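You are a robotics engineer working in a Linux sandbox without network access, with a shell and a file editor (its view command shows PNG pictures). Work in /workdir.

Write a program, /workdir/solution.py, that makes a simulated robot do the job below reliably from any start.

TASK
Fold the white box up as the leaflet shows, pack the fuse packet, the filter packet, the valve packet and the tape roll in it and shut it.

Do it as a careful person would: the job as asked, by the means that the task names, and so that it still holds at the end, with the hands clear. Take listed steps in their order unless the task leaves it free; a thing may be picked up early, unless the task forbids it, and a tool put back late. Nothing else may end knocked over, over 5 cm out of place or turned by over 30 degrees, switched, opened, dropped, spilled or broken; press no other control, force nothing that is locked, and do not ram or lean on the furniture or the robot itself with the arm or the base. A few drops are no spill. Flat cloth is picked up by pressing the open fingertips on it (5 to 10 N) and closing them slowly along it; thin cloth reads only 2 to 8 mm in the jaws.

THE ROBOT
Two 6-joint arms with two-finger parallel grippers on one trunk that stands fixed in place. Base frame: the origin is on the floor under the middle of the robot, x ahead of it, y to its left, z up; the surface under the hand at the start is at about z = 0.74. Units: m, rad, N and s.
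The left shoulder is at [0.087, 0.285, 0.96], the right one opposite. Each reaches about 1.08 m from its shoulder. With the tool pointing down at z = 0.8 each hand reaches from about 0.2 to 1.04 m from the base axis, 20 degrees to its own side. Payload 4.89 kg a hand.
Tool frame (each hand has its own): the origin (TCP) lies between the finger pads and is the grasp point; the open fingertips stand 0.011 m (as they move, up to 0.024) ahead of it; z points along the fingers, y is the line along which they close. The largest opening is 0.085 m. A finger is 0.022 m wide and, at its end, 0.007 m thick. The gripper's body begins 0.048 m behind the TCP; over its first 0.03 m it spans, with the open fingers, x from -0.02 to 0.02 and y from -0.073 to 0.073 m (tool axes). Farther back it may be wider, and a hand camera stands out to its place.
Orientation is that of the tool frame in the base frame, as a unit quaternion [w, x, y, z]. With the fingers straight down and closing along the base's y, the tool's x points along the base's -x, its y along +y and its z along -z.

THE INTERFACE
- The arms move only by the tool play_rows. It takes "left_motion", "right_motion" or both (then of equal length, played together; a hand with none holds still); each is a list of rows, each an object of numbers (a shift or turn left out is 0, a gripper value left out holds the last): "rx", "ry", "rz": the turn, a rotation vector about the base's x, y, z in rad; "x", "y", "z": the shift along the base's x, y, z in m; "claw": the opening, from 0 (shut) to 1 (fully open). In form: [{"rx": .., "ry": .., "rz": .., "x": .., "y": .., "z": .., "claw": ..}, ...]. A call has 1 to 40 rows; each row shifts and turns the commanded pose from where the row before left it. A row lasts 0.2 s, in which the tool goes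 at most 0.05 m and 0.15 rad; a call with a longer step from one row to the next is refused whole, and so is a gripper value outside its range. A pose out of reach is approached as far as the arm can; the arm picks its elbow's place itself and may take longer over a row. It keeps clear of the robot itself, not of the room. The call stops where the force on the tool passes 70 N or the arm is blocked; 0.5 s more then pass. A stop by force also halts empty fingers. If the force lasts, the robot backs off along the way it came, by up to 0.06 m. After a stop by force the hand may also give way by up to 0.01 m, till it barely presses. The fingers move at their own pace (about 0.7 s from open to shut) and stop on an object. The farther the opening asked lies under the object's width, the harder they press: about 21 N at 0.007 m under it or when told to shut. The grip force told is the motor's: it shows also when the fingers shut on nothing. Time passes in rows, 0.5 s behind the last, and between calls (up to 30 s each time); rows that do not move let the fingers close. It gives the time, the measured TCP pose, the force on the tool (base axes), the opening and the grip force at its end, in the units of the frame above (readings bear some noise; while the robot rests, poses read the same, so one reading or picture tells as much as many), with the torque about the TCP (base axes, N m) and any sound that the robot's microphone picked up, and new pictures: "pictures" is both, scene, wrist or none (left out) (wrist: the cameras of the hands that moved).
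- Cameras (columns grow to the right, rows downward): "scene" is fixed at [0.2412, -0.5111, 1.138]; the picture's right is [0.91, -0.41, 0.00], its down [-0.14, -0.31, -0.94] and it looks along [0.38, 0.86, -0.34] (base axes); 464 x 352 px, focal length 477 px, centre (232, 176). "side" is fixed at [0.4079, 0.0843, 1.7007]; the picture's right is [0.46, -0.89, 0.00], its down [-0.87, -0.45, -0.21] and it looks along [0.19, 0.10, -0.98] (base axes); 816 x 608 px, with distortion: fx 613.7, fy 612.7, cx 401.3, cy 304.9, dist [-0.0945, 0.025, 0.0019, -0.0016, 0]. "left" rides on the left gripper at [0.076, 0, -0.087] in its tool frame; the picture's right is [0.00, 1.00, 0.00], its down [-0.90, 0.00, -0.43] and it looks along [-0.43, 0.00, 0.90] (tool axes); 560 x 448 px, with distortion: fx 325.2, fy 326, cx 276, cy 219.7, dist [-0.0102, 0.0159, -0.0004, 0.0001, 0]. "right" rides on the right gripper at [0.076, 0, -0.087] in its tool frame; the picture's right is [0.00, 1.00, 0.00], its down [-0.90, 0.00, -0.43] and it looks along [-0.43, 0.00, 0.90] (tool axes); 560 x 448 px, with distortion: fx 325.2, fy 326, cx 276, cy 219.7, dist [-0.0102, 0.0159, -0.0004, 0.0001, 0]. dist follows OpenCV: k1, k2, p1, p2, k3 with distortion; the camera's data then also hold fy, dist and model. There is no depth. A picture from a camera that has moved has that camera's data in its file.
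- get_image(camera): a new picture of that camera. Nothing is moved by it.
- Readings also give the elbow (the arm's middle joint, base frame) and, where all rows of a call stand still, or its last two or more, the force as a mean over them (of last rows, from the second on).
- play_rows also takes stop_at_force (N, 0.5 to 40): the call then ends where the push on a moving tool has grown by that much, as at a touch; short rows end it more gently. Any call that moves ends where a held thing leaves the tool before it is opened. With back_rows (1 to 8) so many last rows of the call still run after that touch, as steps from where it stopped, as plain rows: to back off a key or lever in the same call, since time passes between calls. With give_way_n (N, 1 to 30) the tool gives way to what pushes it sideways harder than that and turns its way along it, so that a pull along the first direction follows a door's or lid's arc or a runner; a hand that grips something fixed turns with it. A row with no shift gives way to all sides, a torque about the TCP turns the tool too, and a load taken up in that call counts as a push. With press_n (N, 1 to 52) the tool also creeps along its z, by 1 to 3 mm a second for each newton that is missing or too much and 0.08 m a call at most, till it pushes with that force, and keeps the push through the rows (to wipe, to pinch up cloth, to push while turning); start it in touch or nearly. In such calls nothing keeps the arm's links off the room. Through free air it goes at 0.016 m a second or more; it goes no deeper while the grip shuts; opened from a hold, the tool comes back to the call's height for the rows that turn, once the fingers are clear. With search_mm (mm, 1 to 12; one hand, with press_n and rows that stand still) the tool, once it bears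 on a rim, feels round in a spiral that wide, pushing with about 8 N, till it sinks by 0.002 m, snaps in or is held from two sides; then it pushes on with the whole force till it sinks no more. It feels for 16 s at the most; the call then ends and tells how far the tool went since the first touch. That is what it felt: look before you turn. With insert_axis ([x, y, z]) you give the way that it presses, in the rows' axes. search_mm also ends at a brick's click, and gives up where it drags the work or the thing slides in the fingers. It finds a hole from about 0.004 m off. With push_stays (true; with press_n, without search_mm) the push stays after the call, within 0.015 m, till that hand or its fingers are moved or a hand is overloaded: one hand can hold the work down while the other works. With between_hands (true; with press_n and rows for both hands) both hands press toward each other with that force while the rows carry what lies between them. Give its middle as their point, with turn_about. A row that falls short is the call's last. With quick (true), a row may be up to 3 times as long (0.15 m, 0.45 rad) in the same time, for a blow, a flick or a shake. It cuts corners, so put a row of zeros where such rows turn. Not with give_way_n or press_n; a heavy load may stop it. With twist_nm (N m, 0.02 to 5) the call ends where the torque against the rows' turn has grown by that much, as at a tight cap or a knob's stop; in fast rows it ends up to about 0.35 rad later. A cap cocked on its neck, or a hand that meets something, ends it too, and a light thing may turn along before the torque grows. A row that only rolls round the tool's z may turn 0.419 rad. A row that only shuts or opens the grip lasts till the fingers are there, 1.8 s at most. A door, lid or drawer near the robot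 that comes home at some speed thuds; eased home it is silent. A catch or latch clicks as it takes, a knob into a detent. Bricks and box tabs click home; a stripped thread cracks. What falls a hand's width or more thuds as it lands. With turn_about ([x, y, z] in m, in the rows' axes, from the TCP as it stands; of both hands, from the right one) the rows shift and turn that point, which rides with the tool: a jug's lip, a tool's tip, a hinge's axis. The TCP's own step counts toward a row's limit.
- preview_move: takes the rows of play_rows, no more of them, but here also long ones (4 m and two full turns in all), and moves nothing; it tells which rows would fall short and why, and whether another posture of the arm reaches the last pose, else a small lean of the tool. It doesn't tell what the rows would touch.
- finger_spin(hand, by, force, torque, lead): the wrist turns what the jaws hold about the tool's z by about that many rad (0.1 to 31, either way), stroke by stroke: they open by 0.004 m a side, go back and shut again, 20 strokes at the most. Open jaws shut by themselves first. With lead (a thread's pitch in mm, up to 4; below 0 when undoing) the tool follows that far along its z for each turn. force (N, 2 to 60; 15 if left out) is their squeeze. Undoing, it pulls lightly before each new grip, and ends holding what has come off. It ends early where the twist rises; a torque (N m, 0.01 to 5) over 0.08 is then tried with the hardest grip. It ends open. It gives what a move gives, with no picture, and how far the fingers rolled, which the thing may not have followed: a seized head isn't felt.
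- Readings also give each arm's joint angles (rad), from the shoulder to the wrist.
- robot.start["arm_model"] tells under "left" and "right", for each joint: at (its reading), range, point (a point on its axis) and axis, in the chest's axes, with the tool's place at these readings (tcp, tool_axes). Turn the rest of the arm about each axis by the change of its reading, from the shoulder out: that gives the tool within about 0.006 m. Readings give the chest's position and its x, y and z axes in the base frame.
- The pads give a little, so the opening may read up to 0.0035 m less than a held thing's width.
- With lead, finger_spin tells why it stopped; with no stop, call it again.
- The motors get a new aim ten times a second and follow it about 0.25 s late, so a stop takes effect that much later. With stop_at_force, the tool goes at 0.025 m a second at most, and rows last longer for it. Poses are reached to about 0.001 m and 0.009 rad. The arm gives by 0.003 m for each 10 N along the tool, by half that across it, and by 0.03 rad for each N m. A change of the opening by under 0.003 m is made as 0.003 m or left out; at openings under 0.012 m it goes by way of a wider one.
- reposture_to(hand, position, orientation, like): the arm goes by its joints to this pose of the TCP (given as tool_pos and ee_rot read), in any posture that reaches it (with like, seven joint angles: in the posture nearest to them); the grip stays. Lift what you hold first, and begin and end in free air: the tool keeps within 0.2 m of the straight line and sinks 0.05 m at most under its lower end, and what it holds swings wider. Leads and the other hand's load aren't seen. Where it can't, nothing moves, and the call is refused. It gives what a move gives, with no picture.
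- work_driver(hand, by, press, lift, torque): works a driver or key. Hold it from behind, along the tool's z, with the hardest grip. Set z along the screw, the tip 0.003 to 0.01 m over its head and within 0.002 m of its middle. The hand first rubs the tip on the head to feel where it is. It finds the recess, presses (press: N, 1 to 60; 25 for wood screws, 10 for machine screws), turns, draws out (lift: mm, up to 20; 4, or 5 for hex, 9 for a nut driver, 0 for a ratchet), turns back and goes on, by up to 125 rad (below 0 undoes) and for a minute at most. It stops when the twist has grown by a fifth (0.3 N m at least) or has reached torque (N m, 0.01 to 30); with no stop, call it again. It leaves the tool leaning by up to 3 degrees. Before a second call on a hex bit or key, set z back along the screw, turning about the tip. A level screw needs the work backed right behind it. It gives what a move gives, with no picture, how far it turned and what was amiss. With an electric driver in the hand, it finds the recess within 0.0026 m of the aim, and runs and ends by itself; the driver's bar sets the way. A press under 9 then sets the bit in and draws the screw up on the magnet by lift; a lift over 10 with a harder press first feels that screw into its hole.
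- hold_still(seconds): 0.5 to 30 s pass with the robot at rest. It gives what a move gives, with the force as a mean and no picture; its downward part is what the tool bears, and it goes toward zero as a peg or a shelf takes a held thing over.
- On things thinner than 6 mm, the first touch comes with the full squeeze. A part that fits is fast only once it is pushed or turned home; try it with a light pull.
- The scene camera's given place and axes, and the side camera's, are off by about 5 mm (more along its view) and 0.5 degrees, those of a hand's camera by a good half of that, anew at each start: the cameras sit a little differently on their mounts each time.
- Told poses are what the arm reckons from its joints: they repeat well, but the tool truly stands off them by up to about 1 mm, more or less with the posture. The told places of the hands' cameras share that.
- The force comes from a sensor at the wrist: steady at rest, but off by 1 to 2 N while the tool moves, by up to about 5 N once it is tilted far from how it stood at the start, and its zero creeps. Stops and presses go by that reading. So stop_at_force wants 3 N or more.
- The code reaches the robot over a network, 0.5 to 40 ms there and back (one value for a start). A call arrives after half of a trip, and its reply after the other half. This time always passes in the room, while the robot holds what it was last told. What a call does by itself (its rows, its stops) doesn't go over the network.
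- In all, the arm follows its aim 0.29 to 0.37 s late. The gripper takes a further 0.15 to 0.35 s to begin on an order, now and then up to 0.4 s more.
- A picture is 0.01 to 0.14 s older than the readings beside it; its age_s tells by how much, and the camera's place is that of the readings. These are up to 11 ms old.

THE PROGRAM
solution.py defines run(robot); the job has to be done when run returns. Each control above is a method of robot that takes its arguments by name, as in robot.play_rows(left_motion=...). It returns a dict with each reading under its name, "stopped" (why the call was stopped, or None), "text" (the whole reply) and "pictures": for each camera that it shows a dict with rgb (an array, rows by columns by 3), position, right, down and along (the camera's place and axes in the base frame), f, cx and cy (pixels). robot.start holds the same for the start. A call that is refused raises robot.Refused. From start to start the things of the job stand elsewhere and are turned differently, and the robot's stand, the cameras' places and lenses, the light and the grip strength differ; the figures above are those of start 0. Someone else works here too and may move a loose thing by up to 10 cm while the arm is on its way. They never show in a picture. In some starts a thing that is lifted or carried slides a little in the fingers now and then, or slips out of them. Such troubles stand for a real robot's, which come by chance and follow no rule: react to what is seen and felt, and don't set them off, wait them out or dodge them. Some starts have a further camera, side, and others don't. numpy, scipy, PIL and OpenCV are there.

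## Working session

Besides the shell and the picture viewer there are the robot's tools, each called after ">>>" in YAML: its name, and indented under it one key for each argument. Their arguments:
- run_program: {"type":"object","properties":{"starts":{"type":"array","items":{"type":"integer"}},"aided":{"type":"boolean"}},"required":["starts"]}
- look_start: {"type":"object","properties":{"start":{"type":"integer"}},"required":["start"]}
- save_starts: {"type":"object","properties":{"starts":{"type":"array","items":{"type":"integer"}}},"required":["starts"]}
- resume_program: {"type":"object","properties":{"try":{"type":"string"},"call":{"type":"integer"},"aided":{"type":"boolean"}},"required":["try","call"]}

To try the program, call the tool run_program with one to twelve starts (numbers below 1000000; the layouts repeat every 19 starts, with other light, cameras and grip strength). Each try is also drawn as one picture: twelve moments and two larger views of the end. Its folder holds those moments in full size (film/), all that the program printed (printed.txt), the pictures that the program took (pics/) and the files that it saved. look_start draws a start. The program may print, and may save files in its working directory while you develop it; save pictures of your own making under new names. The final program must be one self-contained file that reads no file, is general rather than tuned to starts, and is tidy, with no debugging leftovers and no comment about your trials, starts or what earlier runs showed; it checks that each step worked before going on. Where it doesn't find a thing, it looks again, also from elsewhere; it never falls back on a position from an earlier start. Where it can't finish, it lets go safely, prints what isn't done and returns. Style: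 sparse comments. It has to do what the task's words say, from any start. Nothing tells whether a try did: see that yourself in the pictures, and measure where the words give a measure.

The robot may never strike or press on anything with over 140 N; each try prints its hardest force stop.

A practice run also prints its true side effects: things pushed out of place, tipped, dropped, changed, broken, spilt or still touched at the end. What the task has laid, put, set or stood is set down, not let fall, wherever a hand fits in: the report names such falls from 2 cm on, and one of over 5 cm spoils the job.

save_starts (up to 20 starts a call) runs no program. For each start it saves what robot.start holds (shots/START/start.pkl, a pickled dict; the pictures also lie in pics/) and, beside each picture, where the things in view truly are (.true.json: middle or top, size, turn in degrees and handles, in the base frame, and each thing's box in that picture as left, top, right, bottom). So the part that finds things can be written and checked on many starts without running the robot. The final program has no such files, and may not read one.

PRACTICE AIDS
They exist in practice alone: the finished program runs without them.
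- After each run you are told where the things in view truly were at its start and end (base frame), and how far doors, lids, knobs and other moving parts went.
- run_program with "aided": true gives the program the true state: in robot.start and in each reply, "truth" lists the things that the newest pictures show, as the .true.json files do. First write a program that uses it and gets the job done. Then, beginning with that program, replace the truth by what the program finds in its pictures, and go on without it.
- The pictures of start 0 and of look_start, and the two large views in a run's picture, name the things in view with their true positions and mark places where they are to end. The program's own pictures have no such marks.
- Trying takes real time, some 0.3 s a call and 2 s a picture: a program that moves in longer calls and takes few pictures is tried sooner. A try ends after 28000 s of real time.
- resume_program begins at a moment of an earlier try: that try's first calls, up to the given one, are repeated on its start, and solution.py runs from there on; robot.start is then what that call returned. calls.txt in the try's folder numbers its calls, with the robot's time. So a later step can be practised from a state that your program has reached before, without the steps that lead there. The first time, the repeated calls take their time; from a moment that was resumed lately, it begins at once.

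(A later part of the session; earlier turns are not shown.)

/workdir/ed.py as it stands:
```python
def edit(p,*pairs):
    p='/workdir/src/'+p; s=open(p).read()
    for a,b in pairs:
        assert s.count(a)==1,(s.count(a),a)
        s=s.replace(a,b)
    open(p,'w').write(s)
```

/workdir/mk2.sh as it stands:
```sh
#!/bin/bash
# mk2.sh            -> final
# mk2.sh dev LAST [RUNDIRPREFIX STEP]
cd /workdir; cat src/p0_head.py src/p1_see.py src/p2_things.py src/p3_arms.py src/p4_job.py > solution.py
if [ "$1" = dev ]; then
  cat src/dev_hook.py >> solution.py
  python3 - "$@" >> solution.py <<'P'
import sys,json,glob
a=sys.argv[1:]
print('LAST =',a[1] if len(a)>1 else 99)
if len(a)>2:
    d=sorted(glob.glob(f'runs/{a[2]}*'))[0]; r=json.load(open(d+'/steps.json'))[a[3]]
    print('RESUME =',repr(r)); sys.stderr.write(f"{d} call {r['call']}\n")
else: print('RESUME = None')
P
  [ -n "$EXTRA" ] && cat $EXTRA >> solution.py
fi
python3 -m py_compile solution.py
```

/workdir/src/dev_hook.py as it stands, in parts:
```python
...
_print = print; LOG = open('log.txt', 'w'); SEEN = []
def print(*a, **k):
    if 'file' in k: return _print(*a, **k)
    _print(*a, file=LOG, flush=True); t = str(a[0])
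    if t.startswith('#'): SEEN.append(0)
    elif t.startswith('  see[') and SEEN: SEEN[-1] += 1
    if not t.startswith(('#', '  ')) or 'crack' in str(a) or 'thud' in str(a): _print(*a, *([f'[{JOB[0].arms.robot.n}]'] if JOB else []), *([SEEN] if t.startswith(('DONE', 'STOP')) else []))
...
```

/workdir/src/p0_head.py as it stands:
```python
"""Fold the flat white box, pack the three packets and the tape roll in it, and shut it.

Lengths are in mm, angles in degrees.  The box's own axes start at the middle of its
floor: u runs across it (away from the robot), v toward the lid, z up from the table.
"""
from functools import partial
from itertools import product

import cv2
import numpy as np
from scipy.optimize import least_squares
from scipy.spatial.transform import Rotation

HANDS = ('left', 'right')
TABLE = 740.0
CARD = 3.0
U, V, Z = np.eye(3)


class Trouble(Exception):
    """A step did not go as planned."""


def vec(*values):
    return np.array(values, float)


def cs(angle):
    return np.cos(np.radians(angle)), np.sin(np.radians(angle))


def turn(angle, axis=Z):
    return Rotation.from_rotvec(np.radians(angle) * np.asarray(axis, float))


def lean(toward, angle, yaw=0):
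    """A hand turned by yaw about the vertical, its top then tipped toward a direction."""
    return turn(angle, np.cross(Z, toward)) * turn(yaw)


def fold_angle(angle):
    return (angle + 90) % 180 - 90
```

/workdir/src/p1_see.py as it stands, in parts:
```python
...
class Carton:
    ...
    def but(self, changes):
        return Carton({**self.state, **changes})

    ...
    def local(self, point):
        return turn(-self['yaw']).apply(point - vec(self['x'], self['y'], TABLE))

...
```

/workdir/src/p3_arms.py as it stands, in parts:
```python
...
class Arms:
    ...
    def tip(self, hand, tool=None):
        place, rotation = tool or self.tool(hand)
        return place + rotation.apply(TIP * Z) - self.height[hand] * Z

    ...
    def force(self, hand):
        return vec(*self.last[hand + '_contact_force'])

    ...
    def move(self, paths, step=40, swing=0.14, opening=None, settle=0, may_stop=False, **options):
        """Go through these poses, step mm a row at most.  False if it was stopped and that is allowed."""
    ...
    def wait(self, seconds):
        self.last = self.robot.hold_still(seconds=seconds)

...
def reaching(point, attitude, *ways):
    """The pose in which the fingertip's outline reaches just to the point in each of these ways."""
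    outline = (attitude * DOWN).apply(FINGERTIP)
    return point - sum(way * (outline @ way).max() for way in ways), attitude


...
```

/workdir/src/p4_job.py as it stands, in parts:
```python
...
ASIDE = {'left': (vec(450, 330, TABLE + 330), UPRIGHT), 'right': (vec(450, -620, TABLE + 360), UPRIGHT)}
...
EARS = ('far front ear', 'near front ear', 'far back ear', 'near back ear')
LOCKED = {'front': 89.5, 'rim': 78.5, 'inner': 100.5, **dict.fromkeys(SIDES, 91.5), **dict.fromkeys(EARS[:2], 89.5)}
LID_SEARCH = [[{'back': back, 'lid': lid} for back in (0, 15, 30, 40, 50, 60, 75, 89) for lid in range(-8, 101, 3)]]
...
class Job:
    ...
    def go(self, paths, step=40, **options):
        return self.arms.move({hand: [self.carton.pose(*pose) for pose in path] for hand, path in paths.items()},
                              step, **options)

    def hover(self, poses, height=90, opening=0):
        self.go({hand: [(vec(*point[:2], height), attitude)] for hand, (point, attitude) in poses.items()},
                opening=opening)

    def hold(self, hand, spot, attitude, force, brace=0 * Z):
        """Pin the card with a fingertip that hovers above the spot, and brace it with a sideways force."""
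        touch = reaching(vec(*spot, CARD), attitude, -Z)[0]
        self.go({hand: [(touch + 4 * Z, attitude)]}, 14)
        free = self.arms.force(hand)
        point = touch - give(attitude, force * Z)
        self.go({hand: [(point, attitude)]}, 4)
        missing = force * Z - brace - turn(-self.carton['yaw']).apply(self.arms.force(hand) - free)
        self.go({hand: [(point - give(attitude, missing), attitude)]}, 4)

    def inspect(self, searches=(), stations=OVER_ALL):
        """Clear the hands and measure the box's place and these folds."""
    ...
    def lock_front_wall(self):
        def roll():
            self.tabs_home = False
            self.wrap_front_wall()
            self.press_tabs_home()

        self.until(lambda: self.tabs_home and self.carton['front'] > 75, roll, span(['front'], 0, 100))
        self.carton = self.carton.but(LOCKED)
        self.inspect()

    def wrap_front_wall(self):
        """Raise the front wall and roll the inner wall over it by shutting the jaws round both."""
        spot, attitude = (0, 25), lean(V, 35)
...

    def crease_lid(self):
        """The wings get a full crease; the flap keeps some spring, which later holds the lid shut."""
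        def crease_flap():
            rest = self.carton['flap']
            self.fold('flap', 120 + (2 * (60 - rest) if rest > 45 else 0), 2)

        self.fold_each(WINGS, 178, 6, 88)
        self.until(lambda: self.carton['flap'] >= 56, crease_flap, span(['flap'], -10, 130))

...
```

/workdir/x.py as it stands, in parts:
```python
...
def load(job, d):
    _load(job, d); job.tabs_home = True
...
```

View /workdir/runs/067_start101/film.png

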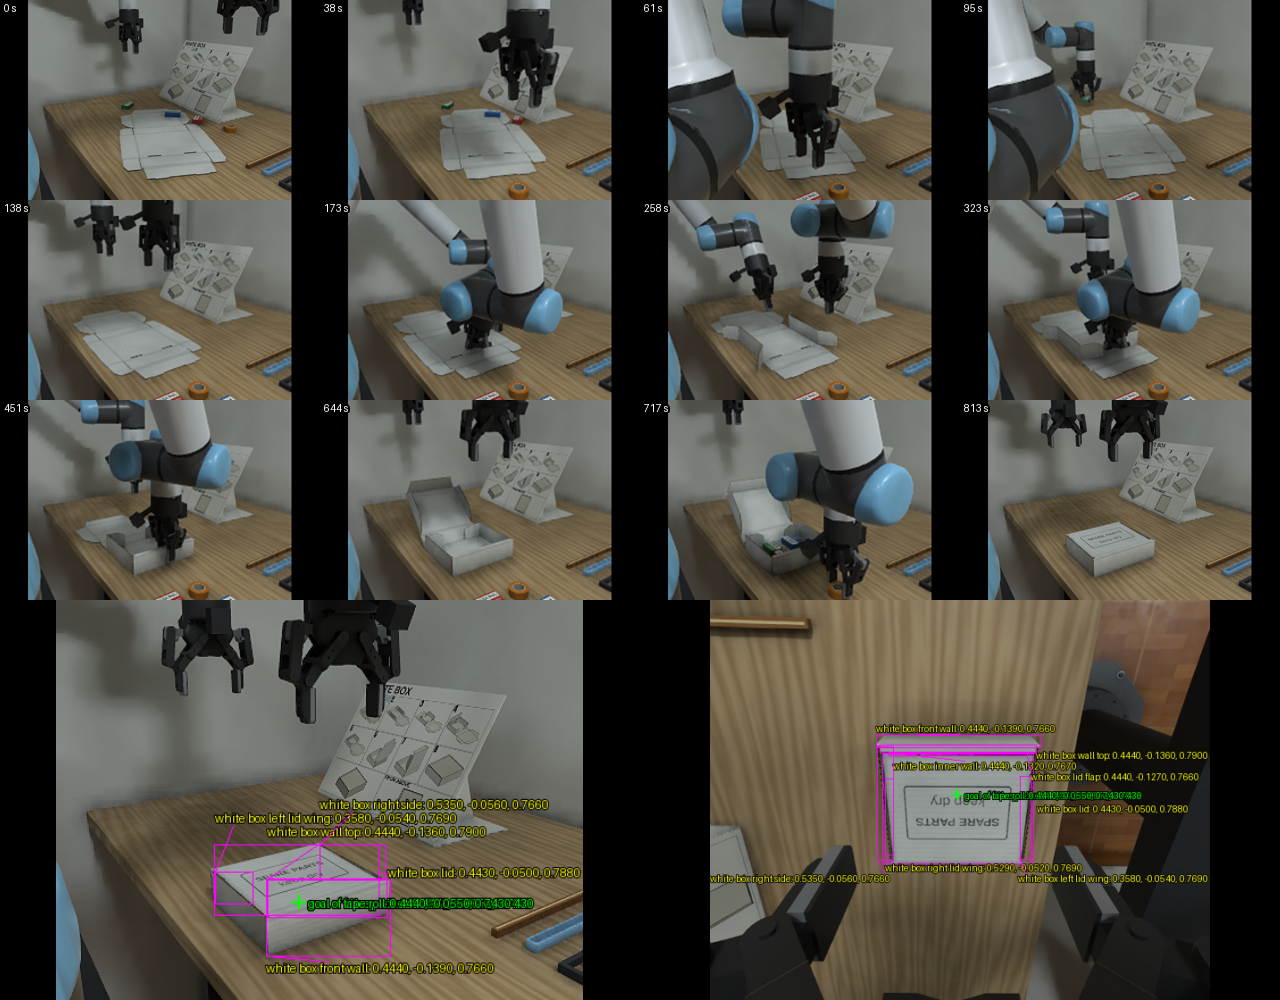

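```bash
cd /workdir && for s in 100 101 104; do grep -n "bring_lid_over" runs/067_start$s/moves.txt | cut -c1-220; echo; done; grep -h "wall top" -r runs/0[3-6]*/printed.txt 2>/dev/null | head -3; python3 - <<'E'
import json,glob,re
for d in sorted(glob.glob('runs/06[0-7]_start*')):
    fs=sorted(glob.glob(d+'/see*.json'),key=lambda f:int(re.findall(r'see(\d+)',f)[0]))
    out=[]
    for f in fs:
        t=json.load(open(f))['truth']
        if 'white box wall top' in t and t['white box wall top']['now']>30: out.append(round(t['white box wall top']['now']))
    print(d,out)
E
```

```text
276:276 731.4 bring_lid_over tuck_lid L[  1.  300.1 239.9] F[-1.2  0.   0.2] o0.0 R[  0.6 -70.6  99.4] F[ 0.4 -0.1 -1.3] o0.0
277:277 733.2 bring_lid_over tuck_lid L[  0.4 300.4 110.8] F[-0.9  0.3  0.4] o0.0 R[  0.2 -70.3  62.9] F[ 0.4 -0.3 -0.6] o0.0
278:278 734.8 bring_lid_over tuck_lid L[  0.1 300.6 110.9] F[-0.9  0.4  0.1] o0.0 R[  0.8 -69.7  57.7] F[-5.1  2.  28.9] o0.0
279:279 743.4 bring_lid_over tuck_lid L[ 0.4 64.3 60.6] F[-1.7  1.1  5.1] o0.0 R[  1.1 -69.9  57.4] F[-3.6  0.8 27.7] o0.0
280:280 744.8 bring_lid_over tuck_lid L[ 1.1 73.3 53.7] F[-3.1  4.8 29.7] o0.0 R[  1.1 -69.9  57.4] F[-2.9  0.9 26.8] o0.0
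281:281 746.2 bring_lid_over tuck_lid L[ 1.4 73.2 53.5] F[-3.   5.  29.2] o0.0 R[  0.2 -70.6  61.6] F[-0.3 -0.1 -1.2] o0.0
282:282 747.2 bring_lid_over tuck_lid L[ 1.6 73.5 53.2] F[-2.2  5.7 28.6] o0.0 R[   0.  -139.4   70.6] F[-0.3  0.2 -1. ] o0.0
283:283 748.9 bring_lid_over tuck_lid L[ 1.8 72.  52.1] F[-3.3  8.  26.8] o0.0 R[  -0.2 -139.2   70.5] F[-0.1  0.1 -0.8] o0.0

276:276 756.1 bring_lid_over tuck_lid L[ -1.1 305.2 240.8] F[ 2.2 -0.2 -0.3] o0.0 R[  0.5 -70.5  98.2] F[ 1.9 -0.9  1. ] o0.0
277:277 758.0 bring_lid_over tuck_lid L[ -1.1 304.7 107.2] F[ 1.3  0.4 -0.3] o0.0 R[  0.6 -71.3  62.3] F[ 2.4 -1.   1. ] o0.0
278:278 759.7 bring_lid_over tuck_lid L[ -1.5 304.9 107.5] F[ 1.6  0.5 -0.4] o0.0 R[  0.6 -71.   57.9] F[-3.2  0.2 28.9] o0.0
279:279 768.3 bring_lid_over tuck_lid L[-1.5 59.4 67. ] F[2.  0.9 2.5] o0.0 R[  1.  -71.2  57.9] F[-1.3  0.1 28.4] o0.0
280:280 769.2 bring_lid_over tuck_lid L[-1.8 65.  62.6] F[1.9 0.8 3.1] o0.0 R[  1.1 -71.2  57.9] F[-0.7 -0.1 28.3] o0.0
281:281 770.7 bring_lid_over tuck_lid L[-0.8 73.1 54.9] F[-1.1  4.6 26.5] o0.0 R[  1.1 -71.1  57.9] F[ 0.1  0.  27.5] o0.0
282:282 772.1 bring_lid_over tuck_lid L[-0.6 73.1 54.8] F[-1.2  4.2 26.8] o0.0 R[ -0.3 -70.7  61.4] F[ 1.7 -1.   0.9] o0.0
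283:283 774.1 bring_lid_over tuck_lid L[-0.  73.1 54.6] F[-0.4  4.2 26.2] o0.0 R[   1.1 -139.5   70. ] F[ 2.  -0.2  0.1] o0.0
284:284 775.8 bring_lid_over tuck_lid L[ 0.2 72.  52.9] F[-0.4  4.9 22.5] o0.0 R[   1.2 -139.5   70. ] F[ 1.8 -0.3  0.3] o0.0

300:300 815.6 bring_lid_over tuck_lid L[ -0.1 301.1 239.5] F[ 0.3  0.1 -0.6] o0.0 R[  0.4 -71.   98.3] F[1.3 1.  0.6] o0.0
301:301 817.4 bring_lid_over tuck_lid L[ -0.  301.4 110. ] F[ 0.2 -0.1 -0.5] o0.0 R[  0.4 -70.9  62.4] F[0.9 0.3 0.8] o0.0
302:302 819.1 bring_lid_over tuck_lid L[ -0.2 301.4 110.3] F[-0.2 -0.3 -0.5] o0.0 R[  0.4 -70.8  58.3] F[-3.9  1.2 33.6] o0.0
303:303 827.7 bring_lid_over tuck_lid L[-0.4 64.8 62.1] F[ 0.1 -0.3  3.9] o0.0 R[  0.7 -71.   58.3] F[-2.6  1.2 33.2] o0.0
304:304 829.2 bring_lid_over tuck_lid L[ 0.4 72.4 55.6] F[-3.9  2.2 32. ] o0.0 R[  0.7 -71.   58.3] F[-1.6  1.8 32.3] o0.0
305:305 830.6 bring_lid_over tuck_lid L[ 0.7 72.4 55.5] F[-3.9  2.7 32.6] o0.0 R[ -0.3 -71.2  61. ] F[1.3 1.  0.5] o0.0
306:306 831.7 bring_lid_over tuck_lid L[ 0.8 72.6 55.3] F[-2.8  3.4 32.2] o0.0 R[   0.1 -140.7   69.5] F[ 0.5  1.1 -0.1] o0.0
307:307 833.3 bring_lid_over tuck_lid L[ 1.2 71.1 53.4] F[-1.7  3.  28.4] o0.0 R[  -0.3 -140.6   69.7] F[0.9 1.1 0.1] o0.0

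   box (array([0., 0., 4.]), 0.0, 2) {'wall top': 91.2, 'lid flap': 79.0, 'lid': 10.9, 'left lid wing': 94.5, 'right lid wing': 94.6, 'back wall': 44.1}
   box (array([1., 0., 5.]), 0.0, 2) {'wall top': 91.2, 'lid flap': 79.0, 'lid': 12.9, 'left lid wing': 94.5, 'right lid wing': 94.6, 'back wall': 62.9}
   box (array([1., 0., 5.]), 0.0, 3) {'wall top': 91.2, 'lid flap': 79.0, 'lid': 17.2, 'left lid wing': 94.5, 'right lid wing': 94.6, 'back wall': 83.6}
runs/060_start1 []
runs/060_start11 [78, 78, 78, 78, 78, 78]
runs/060_start13 [79, 79, 79, 79, 79, 79, 79, 79]
runs/060_start16 [78, 78, 78, 78, 78, 78, 78, 77]
runs/060_start17 [79, 79, 79, 78, 78, 78, 78, 78]
runs/060_start18 [78, 78, 78, 78, 78, 78, 78, 78, 78]
runs/060_start4 [79, 79, 79, 79, 79, 79, 78]
runs/060_start5 [79, 79, 79, 79, 79, 79, 79, 88]
runs/061_start17 []
runs/062_start1 [79, 79, 79, 78, 78, 78, 78, 78]
runs/062_start17 [79, 79, 78, 78, 78, 78, 78, 78]
runs/062_start18 [78, 78, 78, 78, 78, 78, 77, 77]
runs/062_start4 [78, 78, 78, 78, 78, 78, 78, 78]
runs/063_start17 [78, 78]
runs/064_start17 []
runs/065_start17 [78, 78, 78, 78, 78, 78, 78, 78, 78, 78, 78, 78, 78]
runs/066_start17 [78, 78]
runs/067_start100 [78, 78, 78, 78, 78, 78, 78, 92]
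runs/067_start101 [78, 78, 78, 78, 78, 78, 78, 78]
runs/067_start102 [78, 78, 78, 78, 78, 78, 78, 77]
runs/067_start103 [77, 77, 77, 77, 77, 77, 77, 77, 77]
runs/067_start104 [78, 78, 78, 78, 78, 78, 78, 78, 77]
runs/067_start105 [78, 78, 78, 78, 78, 78, 78, 77]
runs/067_start106 [78, 78, 78, 78, 78, 78, 78, 78]
runs/067_start107 [78, 78, 78, 78, 78, 78, 78, 78]
runs/067_start108 [79, 79, 78, 78, 78, 78, 78, 78]
runs/067_start109 [78, 78, 78, 78, 78, 78, 78, 78]
```

```bash
cd /workdir && cat x.py | head -30; cat > x.py <<'E'
_load = load
def load(job, d):
    _load(job, d); job.tabs_home = True
def rim(job):
    job.arms.robot.get_image(camera='scene'); t = job.arms.robot.truth
    return [round(t[k]['now'], 1) if k in t else None for k in ('white box wall top', 'white box inner wall', 'white box front wall')]
def seat(job):
    arms = job.arms
    arms.move({'left': [ASIDE['left']]}, 50)
    job.hover({'right': (vec(0, -69), turn(90))}, 90)
    for v, att in ((-66, turn(90)),):
        job.go({'right': [(vec(0, v, 56), att)]}, 14)
        free = arms.force('right')[2]
        for z in range(50, 32, -2):
            job.go({'right': [(vec(0, v, z), att)]}, 2)
            f = arms.force('right')[2] - free
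            _print(z, round(f), job.carton.local(arms.tip('right')), rim(job), arms.clicks)
            if f > 45: break
        job.go({'right': [(vec(0, v, 70), att)]}, 5)
        _print('released', rim(job)); arms.wait(20); _print('later', rim(job))
STEPS = STEPS[:7] + (('x', seat),)
E
EXTRA=x.py ./mk2.sh dev 7 067_start101 7
```

```text
_load = load
def load(job, d):
    _load(job, d); job.tabs_home = True
FIRST = [1, 1]
_guide = Job.guide_flap_in
def guide(self):
    if len(FIRST) == 2 and FIRST.pop(): return False
    if FIRST and FIRST.pop():
        _guide(self); return False
    return _guide(self)
Job.guide_flap_in = guideruns/067_start101 call 174
```

>>> resume_program:
  try: "runs/067_start101"
  call: 174
  aided: true

```text
start 101: the program ran to its end; ended at 499 s after 25 calls; force stops 0; side effects: none; picture: runs/068_start101/film.png
truly, at the start (base frame, m): white box middle [0.524, -0.029, 0.741], turned -23.0 degrees; fuse packet middle [0.586, 0.353, 0.748], turned 39.0 degrees; white box inside top [0.525, -0.028, 0.743], turned -23.0 degrees; filter packet middle [0.681, 0.156, 0.752], turned 141.0 degrees; valve packet middle [0.717, 0.05, 0.751], turned -140.0 degrees; tape roll middle [0.759, -0.066, 0.748], turned 35.0 degrees; white box lid flap middle [0.642, 0.249, 0.741], turned to 0.0 degrees (shut 90.0, open 0.0); white box left lid wing middle [0.509, 0.204, 0.741], turned to 0.0 degrees (shut 90.0, open 0.0); white box lid middle [0.605, 0.16, 0.741], turned to -0.0 degrees (shut 90.0, open 0.0); white box right lid wing middle [0.703, 0.122, 0.741], turned to 0.0 degrees (shut 90.0, open 0.0); white box right front ear middle [0.589, -0.173, 0.741], turned to -0.0 degrees (shut 90.0, open 0.0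); box leaflet middle [0.874, 0.206, 0.873], turned -94.0 degrees; white box left back ear middle [0.459, 0.112, 0.741], turned to 0.0 degrees (shut 90.0, open 0.0); white box back wall middle [0.565, 0.068, 0.741], turned to -0.0 degrees (shut 90.0, open 0.0); heater bar middle [0.708, -0.26, 0.746], turned 0.0 degrees; drip tray middle [0.708, -0.305, 0.747], turned 0.0 degrees
truly, at the end (base frame, m): white box middle [0.448, -0.05, 0.742], turned 0.0 degrees; fuse packet middle [0.362, -0.345, 0.748], turned 0.0 degrees; white box inside top [0.448, -0.048, 0.743], turned 0.0 degrees; filter packet middle [0.44, -0.345, 0.749], turned -180.0 degrees; valve packet middle [0.361, -0.27, 0.749], turned -179.0 degrees; tape roll middle [0.438, -0.27, 0.748], turned 28.0 degrees; white box wall top middle [0.448, -0.128, 0.789], turned to 92.3 degrees (shut 90.0, open 0.0); white box inner wall middle [0.448, -0.124, 0.766], turned to 86.8 degrees (shut 90.0, open 0.0); white box front wall middle [0.448, -0.132, 0.766], turned to 89.4 degrees (shut 90.0, open 0.0); white box right front ear middle [0.51, -0.128, 0.765], turned to 89.6 degrees (shut 90.0, open 0.0); white box left front ear middle [0.386, -0.128, 0.765], turned to 89.6 degrees (shut 90.0, open 0.0); white box right side middle [0.539, -0.049, 0.766], turned to 90.7 degrees (shut 90.0, open 0.0); white box left side middle [0.357, -0.05, 0.766], turned to 90.7 degrees (shut 90.0, open 0.0); white box right back ear middle [0.512, 0.028, 0.765], turned to 92.3 degrees (shut 90.0, open 0.0); white box left back ear middle [0.383, 0.027, 0.765], turned to 92.9 degrees (shut 90.0, open 0.0); white box back wall middle [0.447, 0.056, 0.742], turned to -0.1 degrees (shut 90.0, open 0.0)
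truly, parts that move: white box lid flap turns from 90 (shut) to 0 (open) degrees: 0 at the start, 0 to 0 on the way, 0 at the end; white box left lid wing turns from 90 (shut) to 0 (open) degrees: 0 at the start, 0 to 0 on the way, 0 at the end; white box lid turns from 90 (shut) to 0 (open) degrees: -0 at the start, -0.5 to 0.3 on the way, -0 at the end; white box right lid wing turns from 90 (shut) to 0 (open) degrees: 0 at the start, 0 to 0 on the way, 0 at the end; white box right front ear turns from 90 (shut) to 0 (open) degrees: -0 at the start, -68 to 158.7 on the way, 89.6 at the end; white box left back ear turns from 90 (shut) to 0 (open) degrees: 0 at the start, -70.2 to 159.5 on the way, 92.9 at the end; white box back wall turns from 90 (shut) to 0 (open) degrees: -0 at the start, -0.8 to 0.5 on the way, -0.1 at the end; white box inner wall turns from 90 (shut) to 0 (open) degrees: -0 at the start, -0 to 152.6 on the way, 86.8 at the end
50 4 [ -0.2 -65.8  51.9] [78.4, 100.6, 89.6] 0
48 7 [ -0.2 -65.9  51.7] [78.4, 100.6, 89.6] 0
46 12 [ -0.2 -65.7  51.5] [78.4, 100.6, 89.8] 0
44 18 [ -0.2 -65.2  51.1] [78.4, 100.6, 90.4] 0
42 23 [ -0.1 -65.3  50.9] [79.8, 100.6, 90.2] 0
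40 27 [ -0.  -65.   50.7] [84.6, 95.9, 90.5] 0
38 30 [  0.1 -64.9  50.4] [86.6, 93.9, 90.5] 0
36 34 [  0.1 -64.8  49.9] [92.0, 88.6, 90.5] 0
34 38 [  0.1 -64.8  49.7] [93.8, 86.8, 90.5] 0
released [92.3, 86.8, 89.4]
later [92.3, 86.8, 89.4]
DONE 498.8 [199] [0]
```

```bash
cd /workdir && cp -r src src_ok_067 && python3 - <<'E'
from ed import edit
edit('p4_job.py',
("LOCKED = {'front': 89.5, 'rim': 78.5, 'inner': 100.5,", "LOCKED = {'front': 89.5, 'rim': 91, 'inner': 88,"),
("""    def hold(self, hand, spot, attitude, force, brace=0 * Z):
        \"\"\"Pin the card with a fingertip that hovers above the spot, and brace it with a sideways force.\"\"\"
        touch = reaching(vec(*spot, CARD), attitude, -Z)[0]
""", """    def hold(self, hand, spot, attitude, force, brace=0 * Z, level=CARD):
        \"\"\"Pin the card with a fingertip that hovers above the spot, and brace it with a sideways force.\"\"\"
        touch = reaching(vec(*spot, level), attitude, -Z)[0]
"""),
("""        self.carton = self.carton.but(LOCKED)
        self.inspect()

    def wrap_front_wall""", """        self.carton = self.carton.but(LOCKED)
        self.square_rim()
        self.inspect()

    def wrap_front_wall"""),
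("""    def crease_lid(self):""", """    def square_rim(self):
        \"\"\"The tabs click a little short of home: press the rim's inner edge down the rest of the way.\"\"\"
        spot, attitude = (0, -73), lean(V, 6, 90)
        self.hover({'right': (vec(*spot), attitude)})
        self.hold('right', spot, attitude, 44, level=50)

    def crease_lid(self):"""),
)
E
./mk2.sh dev 99; sed -n 1,40p ed.py
```

```text
def edit(p,*pairs):
    p='/workdir/src/'+p; s=open(p).read()
    for a,b in pairs:
        assert s.count(a)==1,(s.count(a),a)
        s=s.replace(a,b)
    open(p,'w').write(s)
```

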